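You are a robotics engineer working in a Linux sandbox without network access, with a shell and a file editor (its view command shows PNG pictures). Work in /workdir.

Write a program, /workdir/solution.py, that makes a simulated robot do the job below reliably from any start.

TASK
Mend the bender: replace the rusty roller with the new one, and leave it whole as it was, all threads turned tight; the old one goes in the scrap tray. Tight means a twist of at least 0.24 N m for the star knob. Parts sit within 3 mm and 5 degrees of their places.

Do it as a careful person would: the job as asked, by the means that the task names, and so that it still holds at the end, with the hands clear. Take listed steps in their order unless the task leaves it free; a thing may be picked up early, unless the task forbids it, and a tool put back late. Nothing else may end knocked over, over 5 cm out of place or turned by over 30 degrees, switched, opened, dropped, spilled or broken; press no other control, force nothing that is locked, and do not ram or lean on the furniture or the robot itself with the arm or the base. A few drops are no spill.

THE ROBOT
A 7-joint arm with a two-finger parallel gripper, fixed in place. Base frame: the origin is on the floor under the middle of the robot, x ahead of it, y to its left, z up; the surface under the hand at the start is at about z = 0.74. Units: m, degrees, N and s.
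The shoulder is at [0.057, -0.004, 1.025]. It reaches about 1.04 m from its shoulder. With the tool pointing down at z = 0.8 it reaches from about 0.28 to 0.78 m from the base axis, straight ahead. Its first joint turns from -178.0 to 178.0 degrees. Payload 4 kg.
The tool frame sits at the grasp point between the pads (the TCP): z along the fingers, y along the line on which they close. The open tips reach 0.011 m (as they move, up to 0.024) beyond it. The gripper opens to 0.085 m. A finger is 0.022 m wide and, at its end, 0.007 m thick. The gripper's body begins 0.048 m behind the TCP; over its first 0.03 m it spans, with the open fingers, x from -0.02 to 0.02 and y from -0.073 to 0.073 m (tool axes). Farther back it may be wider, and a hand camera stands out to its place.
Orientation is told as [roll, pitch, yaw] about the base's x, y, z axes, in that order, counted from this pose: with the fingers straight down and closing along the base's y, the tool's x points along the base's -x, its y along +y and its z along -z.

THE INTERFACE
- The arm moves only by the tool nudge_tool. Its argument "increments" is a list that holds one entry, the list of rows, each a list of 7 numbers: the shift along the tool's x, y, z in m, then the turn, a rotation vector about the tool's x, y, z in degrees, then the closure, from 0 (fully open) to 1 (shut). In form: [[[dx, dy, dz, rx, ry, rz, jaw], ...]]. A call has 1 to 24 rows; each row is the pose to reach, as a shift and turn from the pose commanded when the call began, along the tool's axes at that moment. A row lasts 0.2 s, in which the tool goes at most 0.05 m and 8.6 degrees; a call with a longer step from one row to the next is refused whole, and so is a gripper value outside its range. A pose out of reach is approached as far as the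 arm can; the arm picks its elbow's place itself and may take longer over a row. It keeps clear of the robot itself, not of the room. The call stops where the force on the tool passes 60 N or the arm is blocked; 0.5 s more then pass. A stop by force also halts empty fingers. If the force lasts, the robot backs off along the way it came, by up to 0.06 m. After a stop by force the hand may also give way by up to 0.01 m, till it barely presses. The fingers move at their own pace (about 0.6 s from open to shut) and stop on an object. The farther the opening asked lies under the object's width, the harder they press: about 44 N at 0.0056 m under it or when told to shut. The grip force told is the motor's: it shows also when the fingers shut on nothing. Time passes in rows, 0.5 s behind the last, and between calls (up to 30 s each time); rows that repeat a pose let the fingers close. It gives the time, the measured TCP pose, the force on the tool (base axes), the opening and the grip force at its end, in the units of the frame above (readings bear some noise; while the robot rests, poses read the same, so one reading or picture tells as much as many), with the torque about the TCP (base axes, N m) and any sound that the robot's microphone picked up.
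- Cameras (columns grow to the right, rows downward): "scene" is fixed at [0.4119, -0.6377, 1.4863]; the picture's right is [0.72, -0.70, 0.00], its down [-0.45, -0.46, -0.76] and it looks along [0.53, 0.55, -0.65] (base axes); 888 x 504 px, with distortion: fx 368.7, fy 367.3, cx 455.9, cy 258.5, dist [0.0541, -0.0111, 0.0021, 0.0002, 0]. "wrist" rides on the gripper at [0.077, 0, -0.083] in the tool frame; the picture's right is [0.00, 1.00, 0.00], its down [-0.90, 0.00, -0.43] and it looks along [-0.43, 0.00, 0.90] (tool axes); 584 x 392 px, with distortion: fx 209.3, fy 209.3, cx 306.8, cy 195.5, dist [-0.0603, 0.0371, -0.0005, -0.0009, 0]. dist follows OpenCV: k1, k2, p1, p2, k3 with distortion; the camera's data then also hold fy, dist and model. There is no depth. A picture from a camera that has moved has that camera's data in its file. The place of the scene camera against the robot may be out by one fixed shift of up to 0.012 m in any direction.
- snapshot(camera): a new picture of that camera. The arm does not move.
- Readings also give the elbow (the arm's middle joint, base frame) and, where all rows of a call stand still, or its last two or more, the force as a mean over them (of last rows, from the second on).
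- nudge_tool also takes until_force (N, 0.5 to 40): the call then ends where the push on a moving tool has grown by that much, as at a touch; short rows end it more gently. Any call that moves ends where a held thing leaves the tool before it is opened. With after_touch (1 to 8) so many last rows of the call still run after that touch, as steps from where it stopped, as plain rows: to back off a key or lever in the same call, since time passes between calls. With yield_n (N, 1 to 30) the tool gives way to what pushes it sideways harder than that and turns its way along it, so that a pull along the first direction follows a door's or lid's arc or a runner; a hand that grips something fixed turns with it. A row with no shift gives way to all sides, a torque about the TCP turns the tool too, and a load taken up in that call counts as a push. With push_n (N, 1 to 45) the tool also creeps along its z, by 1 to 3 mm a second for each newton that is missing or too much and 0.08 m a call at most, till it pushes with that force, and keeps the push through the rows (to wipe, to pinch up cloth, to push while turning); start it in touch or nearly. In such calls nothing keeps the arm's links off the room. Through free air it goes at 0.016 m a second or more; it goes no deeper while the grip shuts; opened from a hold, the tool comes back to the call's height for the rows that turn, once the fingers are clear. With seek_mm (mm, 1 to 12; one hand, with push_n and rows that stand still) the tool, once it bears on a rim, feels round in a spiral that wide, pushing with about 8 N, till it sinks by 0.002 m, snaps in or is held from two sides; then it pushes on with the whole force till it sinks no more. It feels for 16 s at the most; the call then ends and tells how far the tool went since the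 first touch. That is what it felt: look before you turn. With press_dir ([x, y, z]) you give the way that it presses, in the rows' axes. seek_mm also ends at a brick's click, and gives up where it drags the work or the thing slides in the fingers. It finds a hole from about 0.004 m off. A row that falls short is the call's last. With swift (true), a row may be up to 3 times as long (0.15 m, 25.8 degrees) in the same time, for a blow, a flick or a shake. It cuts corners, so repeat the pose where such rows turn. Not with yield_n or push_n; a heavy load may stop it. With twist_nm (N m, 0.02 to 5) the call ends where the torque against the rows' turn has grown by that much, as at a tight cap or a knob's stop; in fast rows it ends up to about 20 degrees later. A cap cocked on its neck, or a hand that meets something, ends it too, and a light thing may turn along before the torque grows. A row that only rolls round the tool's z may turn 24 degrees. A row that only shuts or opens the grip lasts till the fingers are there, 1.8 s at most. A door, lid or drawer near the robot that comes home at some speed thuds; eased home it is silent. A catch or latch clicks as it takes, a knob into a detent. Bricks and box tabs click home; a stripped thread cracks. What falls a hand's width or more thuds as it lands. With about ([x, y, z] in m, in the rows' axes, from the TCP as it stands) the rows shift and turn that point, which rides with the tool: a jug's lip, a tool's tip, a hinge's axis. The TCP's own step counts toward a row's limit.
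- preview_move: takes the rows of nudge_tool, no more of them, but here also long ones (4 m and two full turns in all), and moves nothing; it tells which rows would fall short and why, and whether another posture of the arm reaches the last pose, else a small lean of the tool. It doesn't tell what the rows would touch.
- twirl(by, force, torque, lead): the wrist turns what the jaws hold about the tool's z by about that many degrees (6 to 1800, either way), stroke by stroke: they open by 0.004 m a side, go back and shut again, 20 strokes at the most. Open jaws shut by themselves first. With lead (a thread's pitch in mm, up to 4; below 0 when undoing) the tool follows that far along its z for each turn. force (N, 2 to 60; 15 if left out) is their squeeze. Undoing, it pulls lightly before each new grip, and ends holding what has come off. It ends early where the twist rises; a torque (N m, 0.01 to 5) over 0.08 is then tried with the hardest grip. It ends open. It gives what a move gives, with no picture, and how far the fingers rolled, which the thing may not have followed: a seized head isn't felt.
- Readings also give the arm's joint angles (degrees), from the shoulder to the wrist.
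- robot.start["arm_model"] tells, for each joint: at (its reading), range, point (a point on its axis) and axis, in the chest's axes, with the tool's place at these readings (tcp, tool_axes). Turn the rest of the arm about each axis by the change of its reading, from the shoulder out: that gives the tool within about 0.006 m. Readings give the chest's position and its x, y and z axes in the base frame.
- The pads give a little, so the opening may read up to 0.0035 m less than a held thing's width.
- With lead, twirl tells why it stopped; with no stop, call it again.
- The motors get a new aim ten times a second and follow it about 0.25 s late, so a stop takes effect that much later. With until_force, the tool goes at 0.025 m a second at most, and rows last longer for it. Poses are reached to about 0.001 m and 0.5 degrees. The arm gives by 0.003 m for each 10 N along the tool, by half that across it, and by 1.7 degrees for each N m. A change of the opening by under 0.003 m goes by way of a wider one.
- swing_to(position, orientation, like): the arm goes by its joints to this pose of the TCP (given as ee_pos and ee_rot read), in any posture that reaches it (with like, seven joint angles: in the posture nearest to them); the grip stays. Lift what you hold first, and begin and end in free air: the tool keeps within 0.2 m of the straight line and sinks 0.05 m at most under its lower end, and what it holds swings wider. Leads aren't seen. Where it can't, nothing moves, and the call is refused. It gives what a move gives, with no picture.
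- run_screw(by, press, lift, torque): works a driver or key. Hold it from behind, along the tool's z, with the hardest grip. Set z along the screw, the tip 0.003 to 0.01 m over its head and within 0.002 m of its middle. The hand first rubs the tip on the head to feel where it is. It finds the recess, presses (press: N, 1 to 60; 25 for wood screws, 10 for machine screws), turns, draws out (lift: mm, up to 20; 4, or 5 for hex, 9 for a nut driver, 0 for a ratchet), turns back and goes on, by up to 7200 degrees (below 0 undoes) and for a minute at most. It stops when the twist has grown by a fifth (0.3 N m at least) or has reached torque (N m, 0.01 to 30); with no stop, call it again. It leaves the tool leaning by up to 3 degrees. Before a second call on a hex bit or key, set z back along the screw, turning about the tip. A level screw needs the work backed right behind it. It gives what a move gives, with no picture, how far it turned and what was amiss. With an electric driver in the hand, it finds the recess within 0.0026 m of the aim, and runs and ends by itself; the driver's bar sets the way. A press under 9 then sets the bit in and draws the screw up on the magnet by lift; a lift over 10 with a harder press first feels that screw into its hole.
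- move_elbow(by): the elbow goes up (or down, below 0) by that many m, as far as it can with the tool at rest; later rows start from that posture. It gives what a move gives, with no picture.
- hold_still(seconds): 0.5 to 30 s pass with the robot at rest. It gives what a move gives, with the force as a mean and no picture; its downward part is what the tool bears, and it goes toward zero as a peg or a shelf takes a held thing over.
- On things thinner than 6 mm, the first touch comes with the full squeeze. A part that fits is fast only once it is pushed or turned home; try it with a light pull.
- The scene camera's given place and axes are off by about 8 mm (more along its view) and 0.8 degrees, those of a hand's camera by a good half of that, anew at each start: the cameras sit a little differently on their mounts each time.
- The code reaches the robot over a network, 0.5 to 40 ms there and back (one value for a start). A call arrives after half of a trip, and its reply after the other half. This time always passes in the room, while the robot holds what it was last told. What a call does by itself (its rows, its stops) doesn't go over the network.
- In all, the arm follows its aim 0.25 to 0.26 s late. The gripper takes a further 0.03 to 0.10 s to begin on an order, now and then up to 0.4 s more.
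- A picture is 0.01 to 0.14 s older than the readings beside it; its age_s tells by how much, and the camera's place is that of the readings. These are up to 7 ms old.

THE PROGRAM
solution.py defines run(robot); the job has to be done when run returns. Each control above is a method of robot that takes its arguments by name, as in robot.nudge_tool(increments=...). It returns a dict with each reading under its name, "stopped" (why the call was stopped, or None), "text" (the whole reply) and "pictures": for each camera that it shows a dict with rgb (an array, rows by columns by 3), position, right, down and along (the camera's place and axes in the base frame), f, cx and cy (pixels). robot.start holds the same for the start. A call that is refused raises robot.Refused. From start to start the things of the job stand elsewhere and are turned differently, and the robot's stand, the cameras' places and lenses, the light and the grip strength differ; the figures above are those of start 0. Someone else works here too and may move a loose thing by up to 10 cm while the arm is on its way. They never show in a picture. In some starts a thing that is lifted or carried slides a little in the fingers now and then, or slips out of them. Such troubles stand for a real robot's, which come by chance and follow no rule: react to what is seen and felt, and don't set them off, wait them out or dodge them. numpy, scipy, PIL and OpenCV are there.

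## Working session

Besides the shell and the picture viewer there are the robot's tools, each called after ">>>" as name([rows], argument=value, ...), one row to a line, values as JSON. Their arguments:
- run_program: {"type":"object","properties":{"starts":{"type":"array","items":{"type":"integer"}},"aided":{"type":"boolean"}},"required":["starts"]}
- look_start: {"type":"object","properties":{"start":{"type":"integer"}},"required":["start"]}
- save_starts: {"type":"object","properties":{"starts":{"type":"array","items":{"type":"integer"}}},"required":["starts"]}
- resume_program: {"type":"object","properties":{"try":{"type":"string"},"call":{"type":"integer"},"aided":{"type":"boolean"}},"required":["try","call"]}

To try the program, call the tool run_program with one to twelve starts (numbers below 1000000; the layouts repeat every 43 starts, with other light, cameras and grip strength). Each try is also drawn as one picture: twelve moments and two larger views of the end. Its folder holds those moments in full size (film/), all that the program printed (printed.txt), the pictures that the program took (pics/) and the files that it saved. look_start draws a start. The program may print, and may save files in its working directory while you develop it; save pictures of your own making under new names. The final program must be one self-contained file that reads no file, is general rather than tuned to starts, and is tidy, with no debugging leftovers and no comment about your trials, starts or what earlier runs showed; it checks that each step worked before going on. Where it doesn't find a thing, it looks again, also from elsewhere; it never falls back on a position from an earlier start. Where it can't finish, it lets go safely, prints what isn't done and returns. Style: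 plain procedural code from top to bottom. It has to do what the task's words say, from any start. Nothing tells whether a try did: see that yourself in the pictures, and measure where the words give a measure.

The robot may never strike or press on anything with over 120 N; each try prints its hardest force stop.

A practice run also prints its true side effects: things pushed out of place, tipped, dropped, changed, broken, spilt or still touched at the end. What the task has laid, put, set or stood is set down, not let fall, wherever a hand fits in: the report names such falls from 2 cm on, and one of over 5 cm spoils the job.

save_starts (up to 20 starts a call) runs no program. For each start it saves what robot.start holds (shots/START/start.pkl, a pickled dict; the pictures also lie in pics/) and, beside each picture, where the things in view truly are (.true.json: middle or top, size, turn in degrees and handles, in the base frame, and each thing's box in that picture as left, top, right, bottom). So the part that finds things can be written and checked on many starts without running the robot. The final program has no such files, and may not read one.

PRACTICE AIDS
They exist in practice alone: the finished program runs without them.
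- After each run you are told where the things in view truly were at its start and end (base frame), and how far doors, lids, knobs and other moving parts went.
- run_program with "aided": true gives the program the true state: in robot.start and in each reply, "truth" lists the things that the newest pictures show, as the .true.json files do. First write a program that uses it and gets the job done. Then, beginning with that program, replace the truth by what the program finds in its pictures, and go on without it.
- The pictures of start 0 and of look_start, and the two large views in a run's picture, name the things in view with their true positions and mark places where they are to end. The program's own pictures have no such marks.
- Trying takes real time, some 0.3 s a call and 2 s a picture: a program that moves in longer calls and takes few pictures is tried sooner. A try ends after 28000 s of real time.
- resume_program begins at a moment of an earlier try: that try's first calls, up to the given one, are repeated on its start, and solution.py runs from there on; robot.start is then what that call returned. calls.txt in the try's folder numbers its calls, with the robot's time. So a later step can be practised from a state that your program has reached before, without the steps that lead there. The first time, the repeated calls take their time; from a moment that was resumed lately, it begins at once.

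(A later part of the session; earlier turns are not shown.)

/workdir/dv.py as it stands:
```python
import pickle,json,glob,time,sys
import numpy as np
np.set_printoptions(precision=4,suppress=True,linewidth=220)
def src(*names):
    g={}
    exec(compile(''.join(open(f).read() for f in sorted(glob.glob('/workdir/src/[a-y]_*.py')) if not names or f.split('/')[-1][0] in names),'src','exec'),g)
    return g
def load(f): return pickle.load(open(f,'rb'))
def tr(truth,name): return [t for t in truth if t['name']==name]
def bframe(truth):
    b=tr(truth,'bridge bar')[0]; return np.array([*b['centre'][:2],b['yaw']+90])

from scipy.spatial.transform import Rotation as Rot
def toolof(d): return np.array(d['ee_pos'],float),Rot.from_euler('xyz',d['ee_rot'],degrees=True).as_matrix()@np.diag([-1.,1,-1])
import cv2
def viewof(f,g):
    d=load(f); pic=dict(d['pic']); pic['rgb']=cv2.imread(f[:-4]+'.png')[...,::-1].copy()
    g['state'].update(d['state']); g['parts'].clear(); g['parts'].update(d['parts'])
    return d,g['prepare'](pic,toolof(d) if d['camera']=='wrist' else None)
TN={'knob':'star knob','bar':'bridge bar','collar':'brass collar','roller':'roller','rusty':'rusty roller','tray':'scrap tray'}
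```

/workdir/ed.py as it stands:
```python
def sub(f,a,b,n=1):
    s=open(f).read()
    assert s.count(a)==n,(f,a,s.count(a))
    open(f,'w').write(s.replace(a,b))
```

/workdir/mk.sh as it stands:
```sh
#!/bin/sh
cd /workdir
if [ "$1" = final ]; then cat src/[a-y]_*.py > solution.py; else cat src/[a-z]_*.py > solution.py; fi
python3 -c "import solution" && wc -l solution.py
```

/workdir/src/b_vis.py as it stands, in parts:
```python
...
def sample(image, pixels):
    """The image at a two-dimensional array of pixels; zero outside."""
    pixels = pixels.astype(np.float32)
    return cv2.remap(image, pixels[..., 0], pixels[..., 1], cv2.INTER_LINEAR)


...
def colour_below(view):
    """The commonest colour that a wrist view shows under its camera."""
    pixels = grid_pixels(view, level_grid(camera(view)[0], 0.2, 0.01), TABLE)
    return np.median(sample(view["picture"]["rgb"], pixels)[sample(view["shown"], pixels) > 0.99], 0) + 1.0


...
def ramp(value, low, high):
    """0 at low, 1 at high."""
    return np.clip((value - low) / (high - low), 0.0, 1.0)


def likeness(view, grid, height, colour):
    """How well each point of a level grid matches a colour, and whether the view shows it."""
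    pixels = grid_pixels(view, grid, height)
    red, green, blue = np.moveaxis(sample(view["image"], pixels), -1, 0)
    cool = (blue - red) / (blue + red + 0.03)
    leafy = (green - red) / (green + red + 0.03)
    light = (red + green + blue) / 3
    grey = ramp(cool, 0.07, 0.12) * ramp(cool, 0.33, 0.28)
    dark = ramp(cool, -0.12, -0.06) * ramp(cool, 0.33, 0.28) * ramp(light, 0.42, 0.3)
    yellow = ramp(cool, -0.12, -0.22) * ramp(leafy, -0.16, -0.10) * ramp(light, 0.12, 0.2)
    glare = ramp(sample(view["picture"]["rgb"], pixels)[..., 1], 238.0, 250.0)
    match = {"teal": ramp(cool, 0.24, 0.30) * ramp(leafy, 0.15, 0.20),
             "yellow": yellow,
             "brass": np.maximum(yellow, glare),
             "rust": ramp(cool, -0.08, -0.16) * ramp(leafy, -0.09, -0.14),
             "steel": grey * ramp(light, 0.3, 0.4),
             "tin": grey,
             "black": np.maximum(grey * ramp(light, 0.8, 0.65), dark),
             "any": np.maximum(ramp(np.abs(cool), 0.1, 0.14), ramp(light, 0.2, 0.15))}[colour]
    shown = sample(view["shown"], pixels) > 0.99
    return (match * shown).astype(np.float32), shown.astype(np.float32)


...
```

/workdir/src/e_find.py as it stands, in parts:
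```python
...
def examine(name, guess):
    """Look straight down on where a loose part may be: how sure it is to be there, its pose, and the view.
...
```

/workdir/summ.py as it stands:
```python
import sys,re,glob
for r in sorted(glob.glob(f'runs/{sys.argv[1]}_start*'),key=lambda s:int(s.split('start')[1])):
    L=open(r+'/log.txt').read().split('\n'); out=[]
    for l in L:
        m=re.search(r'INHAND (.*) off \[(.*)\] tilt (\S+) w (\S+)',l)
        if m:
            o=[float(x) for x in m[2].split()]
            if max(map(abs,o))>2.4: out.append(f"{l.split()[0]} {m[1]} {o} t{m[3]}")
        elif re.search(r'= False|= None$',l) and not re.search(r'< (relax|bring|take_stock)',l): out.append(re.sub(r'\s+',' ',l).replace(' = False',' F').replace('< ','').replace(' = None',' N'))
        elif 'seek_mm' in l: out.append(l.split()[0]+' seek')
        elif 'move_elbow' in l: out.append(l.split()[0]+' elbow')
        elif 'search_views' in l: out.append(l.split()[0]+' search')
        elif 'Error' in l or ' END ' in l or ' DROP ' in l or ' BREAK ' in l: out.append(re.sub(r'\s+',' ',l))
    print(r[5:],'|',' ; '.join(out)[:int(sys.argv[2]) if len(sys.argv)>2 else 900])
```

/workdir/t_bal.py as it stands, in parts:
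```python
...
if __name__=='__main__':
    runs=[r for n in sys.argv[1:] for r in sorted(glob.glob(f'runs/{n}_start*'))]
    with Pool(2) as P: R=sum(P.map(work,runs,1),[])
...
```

View /workdir/v/ext.png

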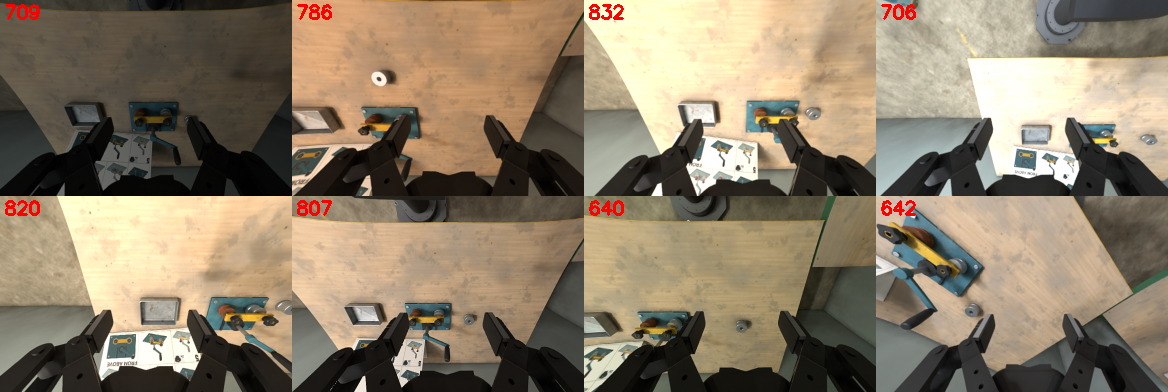

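>>> run_program(starts=[709,786,832,706,820,807,640,642], aided=true)

```text
start 709: the program ran to its end; ended at 890 s after 484 calls; force stops 0; side effects: none; picture: runs/049_start709/film.png
truly, at the start (base frame, m): roller middle [0.638, 0.033, 0.776], turned -90.0 degrees; brass collar middle [0.638, 0.033, 0.799], turned -90.0 degrees; roller middle [0.691, 0.159, 0.756], turned -163.0 degrees; brass collar middle [0.638, -0.083, 0.799], turned -90.0 degrees; bridge bar middle [0.638, -0.025, 0.811], turned -90.0 degrees; star knob middle [0.638, 0.033, 0.827], turned -90.0 degrees; star knob middle [0.638, -0.083, 0.827], turned -90.0 degrees; rusty roller middle [0.638, -0.083, 0.776], turned -90.0 degrees; scrap tray top [0.648, -0.355, 0.744], turned -90.0 degrees; bender crank middle [0.719, 0.004, 0.823], turned to 0.0 degrees (shut 0.0, open 360.0)
truly, at the end (base frame, m): roller middle [0.638, 0.033, 0.776], turned -90.0 degrees; brass collar middle [0.638, 0.033, 0.799], turned -90.0 degrees; roller middle [0.638, -0.083, 0.776], turned -163.0 degrees; brass collar middle [0.638, -0.083, 0.799], turned -90.0 degrees; bridge bar middle [0.638, -0.026, 0.811], turned -90.0 degrees; star knob middle [0.638, 0.033, 0.827], turned -155.0 degrees; star knob middle [0.638, -0.083, 0.827], turned -157.0 degrees; rusty roller middle [0.648, -0.356, 0.76], turned -90.0 degrees; scrap tray top [0.648, -0.355, 0.744], turned -90.0 degrees; bender crank middle [0.719, 0.004, 0.823], turned to 0.0 degrees (shut 0.0, open 360.0); scrap tray middle [0.648, -0.355, 0.757], turned -90.0 degrees
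truly, parts that move: bender crank turns from 0 (shut) to 360 (open) degrees: 0 at the start, 0 to 0 on the way, 0 at the end
The bender is mended, and the rusty roller is in the scrap tray.

start 786: the program ran to its end; ended at 896 s after 495 calls; force stops 0; side effects: none; picture: runs/049_start786/film.png
truly, at the start (base frame, m): roller middle [0.638, -0.017, 0.776], turned -90.0 degrees; brass collar middle [0.638, -0.017, 0.799], turned -90.0 degrees; roller middle [0.461, -0.064, 0.756], turned 57.0 degrees; brass collar middle [0.638, -0.133, 0.799], turned -90.0 degrees; bridge bar middle [0.638, -0.075, 0.811], turned -90.0 degrees; star knob middle [0.638, -0.017, 0.827], turned -90.0 degrees; star knob middle [0.638, -0.133, 0.827], turned -90.0 degrees; rusty roller middle [0.638, -0.133, 0.776], turned -90.0 degrees; scrap tray top [0.648, -0.405, 0.744], turned -90.0 degrees; bender crank middle [0.719, -0.046, 0.823], turned to 0.0 degrees (shut 0.0, open 360.0)
truly, at the end (base frame, m): roller middle [0.638, -0.017, 0.776], turned -90.0 degrees; brass collar middle [0.638, -0.017, 0.799], turned -90.0 degrees; roller middle [0.638, -0.133, 0.776], turned 56.0 degrees; brass collar middle [0.638, -0.133, 0.799], turned -90.0 degrees; bridge bar middle [0.639, -0.075, 0.811], turned -90.0 degrees; star knob middle [0.638, -0.017, 0.827], turned -155.0 degrees; star knob middle [0.638, -0.133, 0.827], turned 60.0 degrees; rusty roller middle [0.647, -0.406, 0.76], turned -89.0 degrees; scrap tray top [0.648, -0.405, 0.744], turned -90.0 degrees; bender crank middle [0.719, -0.046, 0.823], turned to 0.0 degrees (shut 0.0, open 360.0); scrap tray middle [0.648, -0.405, 0.757], turned -90.0 degrees
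truly, parts that move: bender crank turns from 0 (shut) to 360 (open) degrees: 0 at the start, 0 to 0 on the way, 0 at the end
The bender is mended, and the rusty roller is in the scrap tray.

start 832: the program ran to its end; ended at 1256 s after 642 calls; force stops 0; side effects: none; picture: runs/049_start832/film.png
truly, at the start (base frame, m): roller middle [0.638, 0.183, 0.776], turned -90.0 degrees; brass collar middle [0.638, 0.183, 0.799], turned -90.0 degrees; roller middle [0.648, 0.311, 0.756], turned -30.0 degrees; brass collar middle [0.638, 0.067, 0.799], turned -90.0 degrees; bridge bar middle [0.638, 0.125, 0.811], turned -90.0 degrees; star knob middle [0.638, 0.183, 0.827], turned -90.0 degrees; star knob middle [0.638, 0.067, 0.827], turned -90.0 degrees; rusty roller middle [0.638, 0.067, 0.776], turned -90.0 degrees; scrap tray top [0.648, -0.205, 0.744], turned -90.0 degrees; bender crank middle [0.719, 0.154, 0.823], turned to 0.0 degrees (shut 0.0, open 360.0); scrap tray middle [0.648, -0.205, 0.757], turned -90.0 degrees
truly, at the end (base frame, m): roller middle [0.638, 0.183, 0.776], turned -90.0 degrees; brass collar middle [0.638, 0.183, 0.799], turned -90.0 degrees; roller middle [0.638, 0.067, 0.776], turned -32.0 degrees; brass collar middle [0.638, 0.067, 0.799], turned 69.0 degrees; bridge bar middle [0.638, 0.124, 0.811], turned -90.0 degrees; star knob middle [0.638, 0.183, 0.827], turned -121.0 degrees; star knob middle [0.638, 0.067, 0.827], turned 89.0 degrees; rusty roller middle [0.648, -0.207, 0.76], turned -90.0 degrees; scrap tray top [0.648, -0.205, 0.744], turned -90.0 degrees; bender crank middle [0.719, 0.154, 0.823], turned to 0.0 degrees (shut 0.0, open 360.0); scrap tray middle [0.648, -0.205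, 0.757], turned -90.0 degrees
truly, parts that move: bender crank turns from 0 (shut) to 360 (open) degrees: 0 at the start, 0 to 0 on the way, 0 at the end
The bender is mended, and the rusty roller is in the scrap tray.

start 706: the program ran to its end; ended at 994 s after 545 calls; force stops 0; side effects: none; picture: runs/049_start706/film.png
truly, at the start (base frame, m): roller middle [0.688, 0.133, 0.776], turned -90.0 degrees; brass collar middle [0.688, 0.133, 0.799], turned -90.0 degrees; roller middle [0.737, 0.397, 0.756], turned -110.0 degrees; brass collar middle [0.688, 0.017, 0.799], turned -90.0 degrees; bridge bar middle [0.688, 0.075, 0.811], turned -90.0 degrees; star knob middle [0.688, 0.133, 0.827], turned -90.0 degrees; star knob middle [0.688, 0.017, 0.827], turned -90.0 degrees; rusty roller middle [0.688, 0.017, 0.776], turned -90.0 degrees; scrap tray top [0.698, -0.255, 0.744], turned -90.0 degrees
truly, at the end (base frame, m): roller middle [0.688, 0.133, 0.776], turned -90.0 degrees; brass collar middle [0.688, 0.133, 0.799], turned -90.0 degrees; roller middle [0.688, 0.017, 0.776], turned -60.0 degrees; brass collar middle [0.688, 0.017, 0.799], turned -90.0 degrees; bridge bar middle [0.689, 0.075, 0.811], turned -90.0 degrees; star knob middle [0.688, 0.133, 0.827], turned -131.0 degrees; star knob middle [0.688, 0.017, 0.827], turned -123.0 degrees; rusty roller middle [0.699, -0.253, 0.76], turned -90.0 degrees; scrap tray top [0.698, -0.255, 0.744], turned -90.0 degrees; bender crank middle [0.769, 0.104, 0.823], turned to 0.0 degrees (shut 0.0, open 360.0); scrap tray middle [0.698, -0.255, 0.757], turned -90.0 degrees
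truly, parts that move: bender crank turns from 0 (shut) to 360 (open) degrees: 0 at the start, 0 to 0 on the way, 0 at the end
The bender is mended, and the rusty roller is in the scrap tray.

start 820: the program ran to its end; ended at 909 s after 506 calls; force stops 0; side effects: none; picture: runs/049_start820/film.png
truly, at the start (base frame, m): roller middle [0.638, 0.133, 0.776], turned -90.0 degrees; brass collar middle [0.638, 0.133, 0.799], turned -90.0 degrees; roller middle [0.628, 0.269, 0.756], turned 177.0 degrees; brass collar middle [0.638, 0.017, 0.799], turned -90.0 degrees; bridge bar middle [0.638, 0.075, 0.811], turned -90.0 degrees; star knob middle [0.638, 0.133, 0.827], turned -90.0 degrees; star knob middle [0.638, 0.017, 0.827], turned -90.0 degrees; rusty roller middle [0.638, 0.017, 0.776], turned -90.0 degrees; scrap tray top [0.648, -0.255, 0.744], turned -90.0 degrees; scrap tray middle [0.648, -0.255, 0.757], turned -90.0 degrees; bender leaflet middle [0.862, -0.288, 0.873], turned -84.0 degrees
truly, at the end (base frame, m): roller middle [0.638, 0.133, 0.776], turned -90.0 degrees; brass collar middle [0.638, 0.133, 0.799], turned -90.0 degrees; roller middle [0.638, 0.017, 0.776], turned 174.0 degrees; brass collar middle [0.638, 0.017, 0.799], turned -90.0 degrees; bridge bar middle [0.639, 0.074, 0.811], turned -90.0 degrees; star knob middle [0.638, 0.133, 0.827], turned -121.0 degrees; star knob middle [0.638, 0.017, 0.827], turned 63.0 degrees; rusty roller middle [0.649, -0.253, 0.76], turned -90.0 degrees; scrap tray top [0.648, -0.255, 0.744], turned -90.0 degrees; bender crank middle [0.719, 0.104, 0.823], turned to 0.0 degrees (shut 0.0, open 360.0); scrap tray middle [0.648, -0.255, 0.757], turned -90.0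 degrees
truly, parts that move: bender crank turns from 0 (shut) to 360 (open) degrees: 0 at the start, 0 to 0 on the way, 0 at the end
The bender is mended, and the rusty roller is in the scrap tray.

start 807: the program ran to its end; ended at 965 s after 540 calls; force stops 0; side effects: none; picture: runs/049_start807/film.png
truly, at the start (base frame, m): roller middle [0.638, 0.183, 0.776], turned -90.0 degrees; brass collar middle [0.638, 0.183, 0.799], turned -90.0 degrees; roller middle [0.683, 0.338, 0.756], turned 71.0 degrees; brass collar middle [0.638, 0.067, 0.799], turned -90.0 degrees; bridge bar middle [0.638, 0.125, 0.811], turned -90.0 degrees; star knob middle [0.638, 0.183, 0.827], turned -90.0 degrees; star knob middle [0.638, 0.067, 0.827], turned -90.0 degrees; rusty roller middle [0.638, 0.067, 0.776], turned -90.0 degrees; scrap tray top [0.648, -0.205, 0.744], turned -90.0 degrees; bender crank middle [0.719, 0.154, 0.823], turned to 0.0 degrees (shut 0.0, open 360.0)
truly, at the end (base frame, m): roller middle [0.638, 0.183, 0.776], turned -90.0 degrees; brass collar middle [0.638, 0.183, 0.799], turned -90.0 degrees; roller middle [0.638, 0.067, 0.776], turned 81.0 degrees; brass collar middle [0.638, 0.067, 0.799], turned -90.0 degrees; bridge bar middle [0.638, 0.126, 0.811], turned -90.0 degrees; star knob middle [0.638, 0.183, 0.827], turned 170.0 degrees; star knob middle [0.638, 0.067, 0.827], turned -169.0 degrees; rusty roller middle [0.648, -0.205, 0.76], turned -90.0 degrees; scrap tray top [0.648, -0.205, 0.744], turned -90.0 degrees; bender crank middle [0.719, 0.154, 0.823], turned to 0.0 degrees (shut 0.0, open 360.0); scrap tray middle [0.648, -0.205, 0.757], turned -90.0 degrees
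truly, parts that move: bender crank turns from 0 (shut) to 360 (open) degrees: 0 at the start, 0 to 0 on the way, 0 at the end
The bender is mended, and the rusty roller is in the scrap tray.

start 640: the program ran to its end; ended at 950 s after 521 calls; force stops 0; side effects: none; picture: runs/049_start640/film.png
truly, at the start (base frame, m): roller middle [0.688, 0.033, 0.776], turned -90.0 degrees; brass collar middle [0.688, 0.033, 0.799], turned -90.0 degrees; roller middle [0.711, 0.334, 0.756], turned 145.0 degrees; brass collar middle [0.688, -0.083, 0.799], turned -90.0 degrees; bridge bar middle [0.688, -0.025, 0.811], turned -90.0 degrees; star knob middle [0.688, 0.033, 0.827], turned -90.0 degrees; star knob middle [0.688, -0.083, 0.827], turned -90.0 degrees; rusty roller middle [0.688, -0.083, 0.776], turned -90.0 degrees; scrap tray top [0.698, -0.355, 0.744], turned -90.0 degrees
truly, at the end (base frame, m): roller middle [0.688, 0.033, 0.776], turned -90.0 degrees; brass collar middle [0.688, 0.033, 0.799], turned -90.0 degrees; roller middle [0.688, -0.083, 0.776], turned -172.0 degrees; brass collar middle [0.688, -0.083, 0.799], turned -90.0 degrees; bridge bar middle [0.688, -0.025, 0.811], turned -90.0 degrees; star knob middle [0.688, 0.033, 0.827], turned -140.0 degrees; star knob middle [0.688, -0.083, 0.827], turned -158.0 degrees; rusty roller middle [0.697, -0.358, 0.76], turned -88.0 degrees; scrap tray top [0.698, -0.355, 0.744], turned -90.0 degrees; bender crank middle [0.769, 0.004, 0.823], turned to 0.0 degrees (shut 0.0, open 360.0); scrap tray middle [0.698, -0.355, 0.757], turned -90.0 degrees
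truly, parts that move: bender crank turns from 0 (shut) to 360 (open) degrees: 0 at the start, 0 to 0 on the way, 0 at the end
The bender is mended, and the rusty roller is in the scrap tray.

start 642: the program ran to its end; ended at 975 s after 539 calls; force stops 0; side effects: none; picture: runs/049_start642/film.png
truly, at the start (base frame, m): roller middle [0.439, -0.463, 0.776], turned -135.0 degrees; brass collar middle [0.439, -0.463, 0.799], turned -135.0 degrees; roller middle [0.625, -0.463, 0.756], turned 75.0 degrees; brass collar middle [0.357, -0.545, 0.799], turned -135.0 degrees; bridge bar middle [0.398, -0.504, 0.811], turned -135.0 degrees; star knob middle [0.439, -0.463, 0.827], turned -135.0 degrees; star knob middle [0.357, -0.545, 0.827], turned -135.0 degrees; rusty roller middle [0.357, -0.545, 0.776], turned -135.0 degrees; scrap tray top [0.172, -0.745, 0.744], turned -135.0 degrees; bender crank middle [0.476, -0.541, 0.823], turned to 0.0 degrees (shut 0.0, open 360.0)
truly, at the end (base frame, m): roller middle [0.439, -0.463, 0.776], turned -135.0 degrees; brass collar middle [0.439, -0.463, 0.799], turned -135.0 degrees; roller middle [0.357, -0.545, 0.776], turned 6.0 degrees; brass collar middle [0.357, -0.546, 0.799], turned -135.0 degrees; bridge bar middle [0.399, -0.505, 0.811], turned -135.0 degrees; star knob middle [0.439, -0.463, 0.827], turned -167.0 degrees; star knob middle [0.357, -0.545, 0.827], turned -178.0 degrees; rusty roller middle [0.17, -0.744, 0.76], turned -130.0 degrees; scrap tray top [0.172, -0.745, 0.744], turned -135.0 degrees; bender crank middle [0.476, -0.541, 0.823], turned to 0.0 degrees (shut 0.0, open 360.0); scrap tray middle [0.172, -0.745, 0.757], turned -135.0 degrees
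truly, parts that move: bender crank turns from 0 (shut) to 360 (open) degrees: 0 at the start, 0 to 0 on the way, 0 at the end
The bender is mended, and the rusty roller is in the scrap tray.
```

```bash
cd /workdir && python3 summ.py 049 900 | cut -c1-900; python3 summ.py 038 300 | cut -c1-300; grep -E "bring|locate|examine|inspect_post|take_hold|park|set_down|slide_on" runs/049_start832/log.txt | grep -E "<|bring" | cut -c1-130 | sed -n 1,70p
```

```text
049_start640 | 501 move F ; 501 travel F ; 502 lift new roller F ; 950 END elbow 1.1421 fmax 13.9
049_start642 | 974 END elbow 1.1022 fmax 11.1
049_start706 | 675 seek ; 994 END elbow 1.1482 fmax 11.3
049_start709 | 890 END elbow 1.1104 fmax 13.0
049_start786 | 896 END elbow 1.1149 fmax 12.7
049_start807 | 810 seek ; 965 END elbow 1.1326 fmax 15.0
049_start820 | 477 seek ; 526 seek ; 909 END elbow 1.1303 fmax 11.5
049_start832 | 227 star knob [-5.6, -0.0, 0.6] t1 ; 530 seek ; 561 close_on collar F ; 561 pick_loose collar F ; 561 take_hold collar F ; 625 search ; 647 search ; 661 search ; 673 search ; 685 search ; 697 search ; 712 search ; 730 search ; 748 pick_loose bar F ; 748 take_hold bar F ; 761 search ; 780 search ; 791 search ; 802 search ; 816 search ; 828 search ; 840 search ; 856 search ; 874 pick_loose bar F ; 874 take_hold bar F ; 1256 END elbow 1.1325 fmax 12.0
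038_start1 | 530 seek ; 923 END elbow 1.1176 fmax 11.3
038_start5 | 504 close_on collar F ; 504 pick_loose collar F ; 504 take_hold collar F ; 513 search ; 912 END elbow 1.1457 fmax 13.5
038_start21 | 488 seek ; 909 END elbow 1.1184 fmax 12.6
038_start621 | 548 close_on collar F ; 548 pick_loose collar F ; 548 take_hold collar F ; 557 search ; 974 END elbow 1.1498 fmax 14.0
60   < inspect_post first knob = True
68   < inspect_post second knob = True
68  > bring first knob park
219   < take_hold first knob = True
241    < set_down first knob = True
241   < park first knob = True
241  < bring first knob = None
241  > bring second knob park
351   < take_hold second knob = True
371    < set_down second knob = True
371   < park second knob = True
371  < bring second knob = None
371  > bring bar park
377   < take_hold bar = True
399    < set_down bar = True
399   < park bar = True
399  < bring bar = None
399  > bring collar park
407   < take_hold collar = True
430    < set_down collar = True
430   < park collar = True
430  < bring collar = None
430  > bring rusty roller scrap
440   < take_hold rusty roller = True
468    < set_down rusty roller = True
471  < bring rusty roller = None
471  > bring new roller mount
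479      < examine new roller = [1,[0.6482, 0.3118, 0.7374, 0.025, 0.0],view]
479     < locate new roller = view
493   < take_hold new roller = True
542    < slide_on new roller = True
546    < inspect_post new roller = True
546  < bring new roller = None
546  > bring collar mount
550      < examine collar = [1,[0.4279, 0.0638, 0.7471, 0.0006, 0.0],view]
550     < locate collar = view
561   < take_hold collar = False
570      < examine collar = [1,[0.4962, 0.0171, 0.745, -0.0007, 0.0],view]
570     < locate collar = view
586   < take_hold collar = True
606    < slide_on collar = True
611    < inspect_post collar = True
611  < bring collar = None
611  > bring bar mount
620      < examine bar = [0.6635,[0.51, 0.1884, 0.74, 0.0, 0.0],view]
642      < examine bar = [0.6475,[0.511, 0.1895, 0.74, 0.0, 0.0],view]
730     < locate bar = view
748   < take_hold bar = False
756      < examine bar = [0.542,[0.51, 0.1944, 0.74, 0.0, 0.0],view]
776      < examine bar = [0.6827,[0.5108, 0.1906, 0.74, 0.0, 0.0],view]
856     < locate bar = view
874   < take_hold bar = False
882      < examine bar = [1,[0.5099, 0.128, 0.7397, -0.1665, 0.0],view]
882     < locate bar = view
895   < take_hold bar = True
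909    < slide_on bar = True
913    < inspect_post bar = True
913  < bring bar = None
913  > bring first knob fasten
920      < examine first knob = [1,[0.5178, -0.0318, 0.7419, 56.5756, 0.0],view]
920     < locate first knob = view
932   < take_hold first knob = True
950    < slide_on first knob = True
1058    < inspect_post first knob = True
1082  < bring first knob = None
1082  > bring second knob fasten
1087      < examine second knob = [1,[0.518, 0.2764, 0.741, 20.9272, 0.0],view]
1087     < locate second knob = view
1101   < take_hold second knob = True
1114    < slide_on second knob = True
```

```bash
cd /workdir && ls runs/049_start832/p*.png | xargs -n1 basename | sed -n 26,62p | tr '\n' ' '; python3 - <<'E'
import cv2,numpy as np,glob
from dv import *
g=src()
fs=[f for f in sorted(glob.glob('/workdir/runs/049_start832/p*.pkl')) if 'examine' in f or 'pick_loose' in f][7:14]
ims=[]
for f in fs:
    d,v=viewof(f,g); b=tr(d['truth'],'bridge bar')
    print(f[-22:],[t['centre'] for t in b],((v['picture']['rgb'][0,0]+1.0)/v['image'][0,0]).round())
    im=cv2.resize(cv2.imread(f[:-4]+'.png')[:260],(389,173),interpolation=cv2.INTER_AREA); cv2.putText(im,f.split('/')[-1][:12],(4,18),0,0.5,(0,0,255),1)
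    c=b[0]['centre'] if b else (0.51,0.15)
    grid=g['level_grid'](c,0.12,0.0014); m,sh=g['likeness'](v,grid,0.748,'yellow')
    mk=(np.dstack([m,sh*.3+m*.7,m])*255).astype(np.uint8)[::-1][:173,:173]
    ims.append(np.hstack([im,mk]))
ims=ims[:6]
cv2.imwrite('v/m832.png',np.vstack([np.hstack(ims[i:i+2]) for i in (0,2,4)]))
E
```

```text
p026_examine.png p027_pick_loose.png p028_inspect_post.png p029_inspect_post.png p030_examine.png p031_examine.png p032_search_views.png p033_examine.png p034_examine.png p035_search_views.png p036_search_views.png p037_search_views.png p038_search_views.png p039_search_views.png p040_search_views.png p041_search_views.png p042_pick_loose.png p043_examine.png p044_search_views.png p045_examine.png p046_examine.png p047_search_views.png p048_search_views.png p049_search_views.png p050_search_views.png p051_search_views.png p052_search_views.png p053_search_views.png p054_pick_loose.png p055_examine.png p056_pick_loose.png p057_inspect_post.png p058_inspect_post.png p059_examine.png p060_pick_loose.png p061_inspect_post.png p062_inspect_post.png rt832/p030_examine.pkl [[0.51, 0.128, 0.744]] [217. 185. 145.]
rt832/p031_examine.pkl [[0.51, 0.128, 0.744]] [205. 175. 138.]
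rt832/p033_examine.pkl [[0.51, 0.128, 0.744]] [210. 178. 139.]
rt832/p034_examine.pkl [[0.51, 0.128, 0.744]] [209. 178. 140.]
32/p042_pick_loose.pkl [[0.51, 0.128, 0.744]] [211. 181. 143.]
rt832/p043_examine.pkl [[0.51, 0.128, 0.744]] [211. 181. 145.]
rt832/p045_examine.pkl [[0.51, 0.128, 0.744]] [209. 178. 141.]
```

View /workdir/v/m832.png

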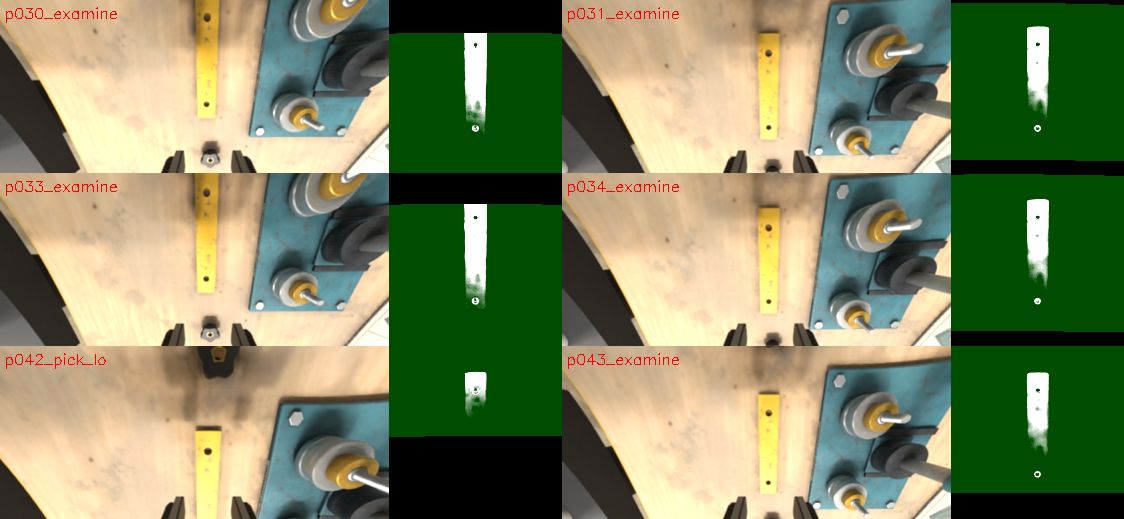

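```bash
cd /workdir && rm -rf src_v2e && cp -r src src_v2e && python3 - <<'E'
import cv2,numpy as np
im=cv2.imread('runs/049_start832/p031_examine.png')[...,::-1].astype(float)
for y in (60,110,150,180,200): print(y,im[y-2:y+3,303:307].mean((0,1)).round(),im[y-2:y+3,270:280].mean((0,1)).round())
from ed import sub
sub('src/b_vis.py','''    yellow = ramp(cool, -0.12, -0.22) * ramp(leafy, -0.16, -0.10) * ramp(light, 0.12, 0.2)
    glare = ramp(sample(view["picture"]["rgb"], pixels)[..., 1], 238.0, 250.0)
''','''    raw = sample(view["picture"]["rgb"], pixels)
    washed = ramp(raw[..., 0], 240.0, 250.0) * ramp((blue - green) / (blue + green + 0.03), -0.07, -0.13)
    yellow = np.maximum(ramp(cool, -0.12, -0.22), washed) * ramp(leafy, -0.16, -0.10) * ramp(light, 0.12, 0.2)
    glare = ramp(raw[..., 1], 238.0, 250.0)
''')
sub('t_bal.py','''runs=[r for n in sys.argv[1:] for r in sorted(glob.glob(f'runs/{n}_start*'))]''','''runs=[r for n in sys.argv[1:] for r in sorted(glob.glob(f'runs/{n}*'))]''')
E
python3 t_bal.py 049 038_start621 037_start508 037_start631 037_start534 037_start182| grep -v "collar^\|roller\|rusty\|tray\|bright\|chroma"; python3 - <<'E'
import cv2,numpy as np,glob
from dv import *
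g=src(); ims=[]
for f in ['runs/049_start832/p0%s.pkl'%n for n in ('30_examine','31_examine','42_pick_loose','32_search_views')]+[sorted(glob.glob(r+'/p*examine.pkl'))[2] for r in ('runs/049_start706','runs/049_start820','runs/038_start621','runs/049_start786')]:
    d,v=viewof(f,g); c=g['camera'](v)[0]
    grid=g['level_grid'](c,0.2,0.0014); m,sh=g['likeness'](v,grid,0.748,'yellow')
    ims.append((np.dstack([m,sh*.3+m*.7,m])*255).astype(np.uint8)[::-1])
cv2.imwrite('v/m832.png',np.vstack([np.hstack(ims[i:i+4]) for i in (0,4)]))
E
```

```text
60 [199. 151.  48.] [196. 162. 121.]
110 [254. 224.  91.] [253. 218. 172.]
150 [254. 243. 118.] [255. 224. 180.]
180 [255. 255. 141.] [255. 224. 180.]
200 [255. 255. 152.] [255. 225. 183.]
bar      27 old [0.58 0.58 0.69 0.89] new [0.88 0.88 0.89 0.92] diff [0.   0.   0.   0.04 0.26 0.35 0.35]
bar^     43 old [0.57 0.57 0.7  0.77] new [0.57 0.57 0.7  0.77] diff [-0.   -0.    0.    0.    0.02  0.08  0.1 ]
bender   13 old [0.47 0.47 0.48 0.5 ] new [0.47 0.47 0.48 0.5 ] diff [-0. -0. -0.  0.  0.  0.  0.]
collar   14 old [0.91 0.91 0.91 0.93] new [0.91 0.91 0.91 0.93] diff [0. 0. 0. 0. 0. 0. 0.]
knob     29 old [0.63 0.67 0.8  0.82] new [0.63 0.67 0.8  0.82] diff [0. 0. 0. 0. 0. 0. 0.]
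knob^    52 old [0.59 0.6  0.64 0.74] new [0.59 0.6  0.64 0.74] diff [0. 0. 0. 0. 0. 0. 0.]
```

View /workdir/v/m832.png

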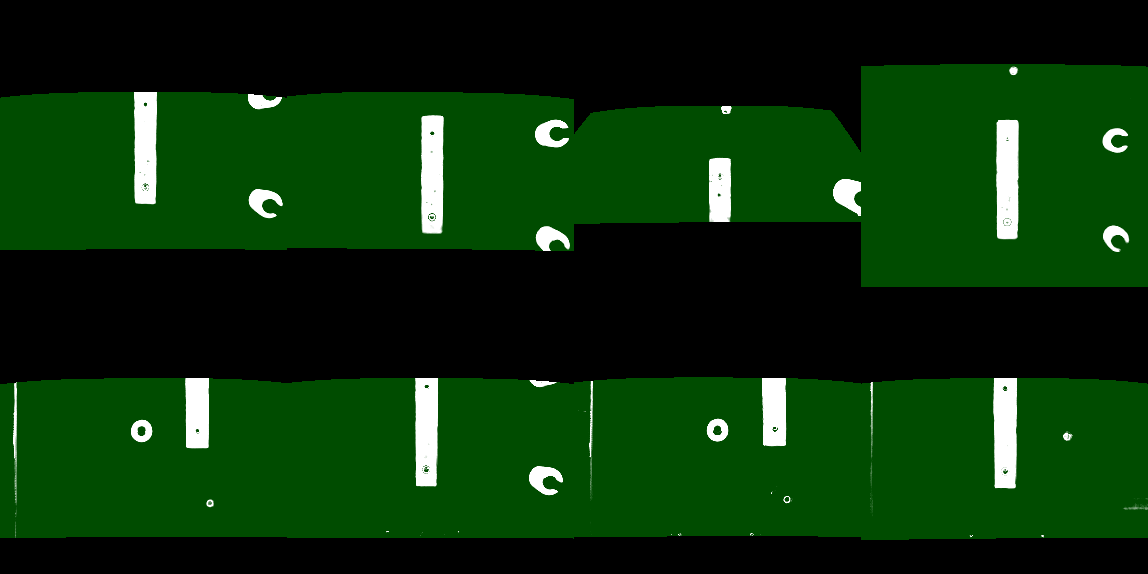

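```bash
cd /workdir && rm -rf src_v2f && cp -r src src_v2f && ./mk.sh final && cp solution.py final_v2.py && awk 'length>120' solution.py | wc -l && sed -n '/^def sample/,/^def match_shape/p' solution.py
```

```text
1269 solution.py
0
def sample(image, pixels):
    """The image at a two-dimensional array of pixels; zero outside."""
    pixels = pixels.astype(np.float32)
    return cv2.remap(image, pixels[..., 0], pixels[..., 1], cv2.INTER_LINEAR)


def grid_pixels(view, grid, height):
    """Pixels of a level grid at a height."""
    return project(view, np.dstack([grid, np.full(grid.shape[:2], height)]))


def colour_below(view):
    """The commonest colour that a wrist view shows under its camera."""
    pixels = grid_pixels(view, level_grid(camera(view)[0], 0.2, 0.01), TABLE)
    return np.median(sample(view["picture"]["rgb"], pixels)[sample(view["shown"], pixels) > 0.99], 0) + 1.0


def prepare(picture, tool=None):
    """A picture with its colours scaled so that the bench top is white.

    For a wrist picture, tool is the place and the axes of the tool that carried the camera.
    """
    rgb = picture["rgb"].astype(np.float32) + 1.0
    view, wood = {"shown": np.ones(rgb.shape[:2], np.float32), "picture": picture, "tool": tool}, WOOD
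    if tool is not None:
        view["shown"][int(picture["cy"] + 0.14 * picture["fy"]):] = 0.0  # the fingers begin here
        wood = colour_below(view) if state["wood"] is None else state["wood"]
    pixels = cv2.blur(rgb, (5, 5))[::3, ::3].reshape(-1, 3)
    badly_lit = (pixels[:, 0] < 0.45 * wood[0]) | (pixels[:, 0] > 252)
    for band in (0.09, 0.05, 0.03):
        unlike = np.abs(pixels[:, 1:] / pixels[:, :1] - wood[1:] / wood[0]).max(1) + badly_lit
        wood = np.median(pixels[unlike <= max(band, np.quantile(unlike, 0.05))], 0)
    return {**view, "image": rgb / wood}


def ramp(value, low, high):
    """0 at low, 1 at high."""
    return np.clip((value - low) / (high - low), 0.0, 1.0)


def likeness(view, grid, height, colour):
    """How well each point of a level grid matches a colour, and whether the view shows it."""
    pixels = grid_pixels(view, grid, height)
    red, green, blue = np.moveaxis(sample(view["image"], pixels), -1, 0)
    cool = (blue - red) / (blue + red + 0.03)
    leafy = (green - red) / (green + red + 0.03)
    light = (red + green + blue) / 3
    grey = ramp(cool, 0.07, 0.12) * ramp(cool, 0.33, 0.28)
    dark = ramp(cool, -0.12, -0.06) * ramp(cool, 0.33, 0.28) * ramp(light, 0.42, 0.3)
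    raw = sample(view["picture"]["rgb"], pixels)
    washed = ramp(raw[..., 0], 240.0, 250.0) * ramp((blue - green) / (blue + green + 0.03), -0.07, -0.13)
    yellow = np.maximum(ramp(cool, -0.12, -0.22), washed) * ramp(leafy, -0.16, -0.10) * ramp(light, 0.12, 0.2)
    glare = ramp(raw[..., 1], 238.0, 250.0)
    match = {"teal": ramp(cool, 0.24, 0.30) * ramp(leafy, 0.15, 0.20),
             "yellow": yellow,
             "brass": np.maximum(yellow, glare),
             "rust": ramp(cool, -0.08, -0.16) * ramp(leafy, -0.09, -0.14),
             "steel": grey * ramp(light, 0.3, 0.4),
             "tin": grey,
             "black": np.maximum(grey * ramp(light, 0.8, 0.65), dark),
             "any": np.maximum(ramp(np.abs(cool), 0.1, 0.14), ramp(light, 0.2, 0.15))}[colour]
    shown = sample(view["shown"], pixels) > 0.99
    return (match * shown).astype(np.float32), shown.astype(np.float32)


def match_shape(match, shown, shape, angle, step, rim, shift=(0.0, 0.0)):
```

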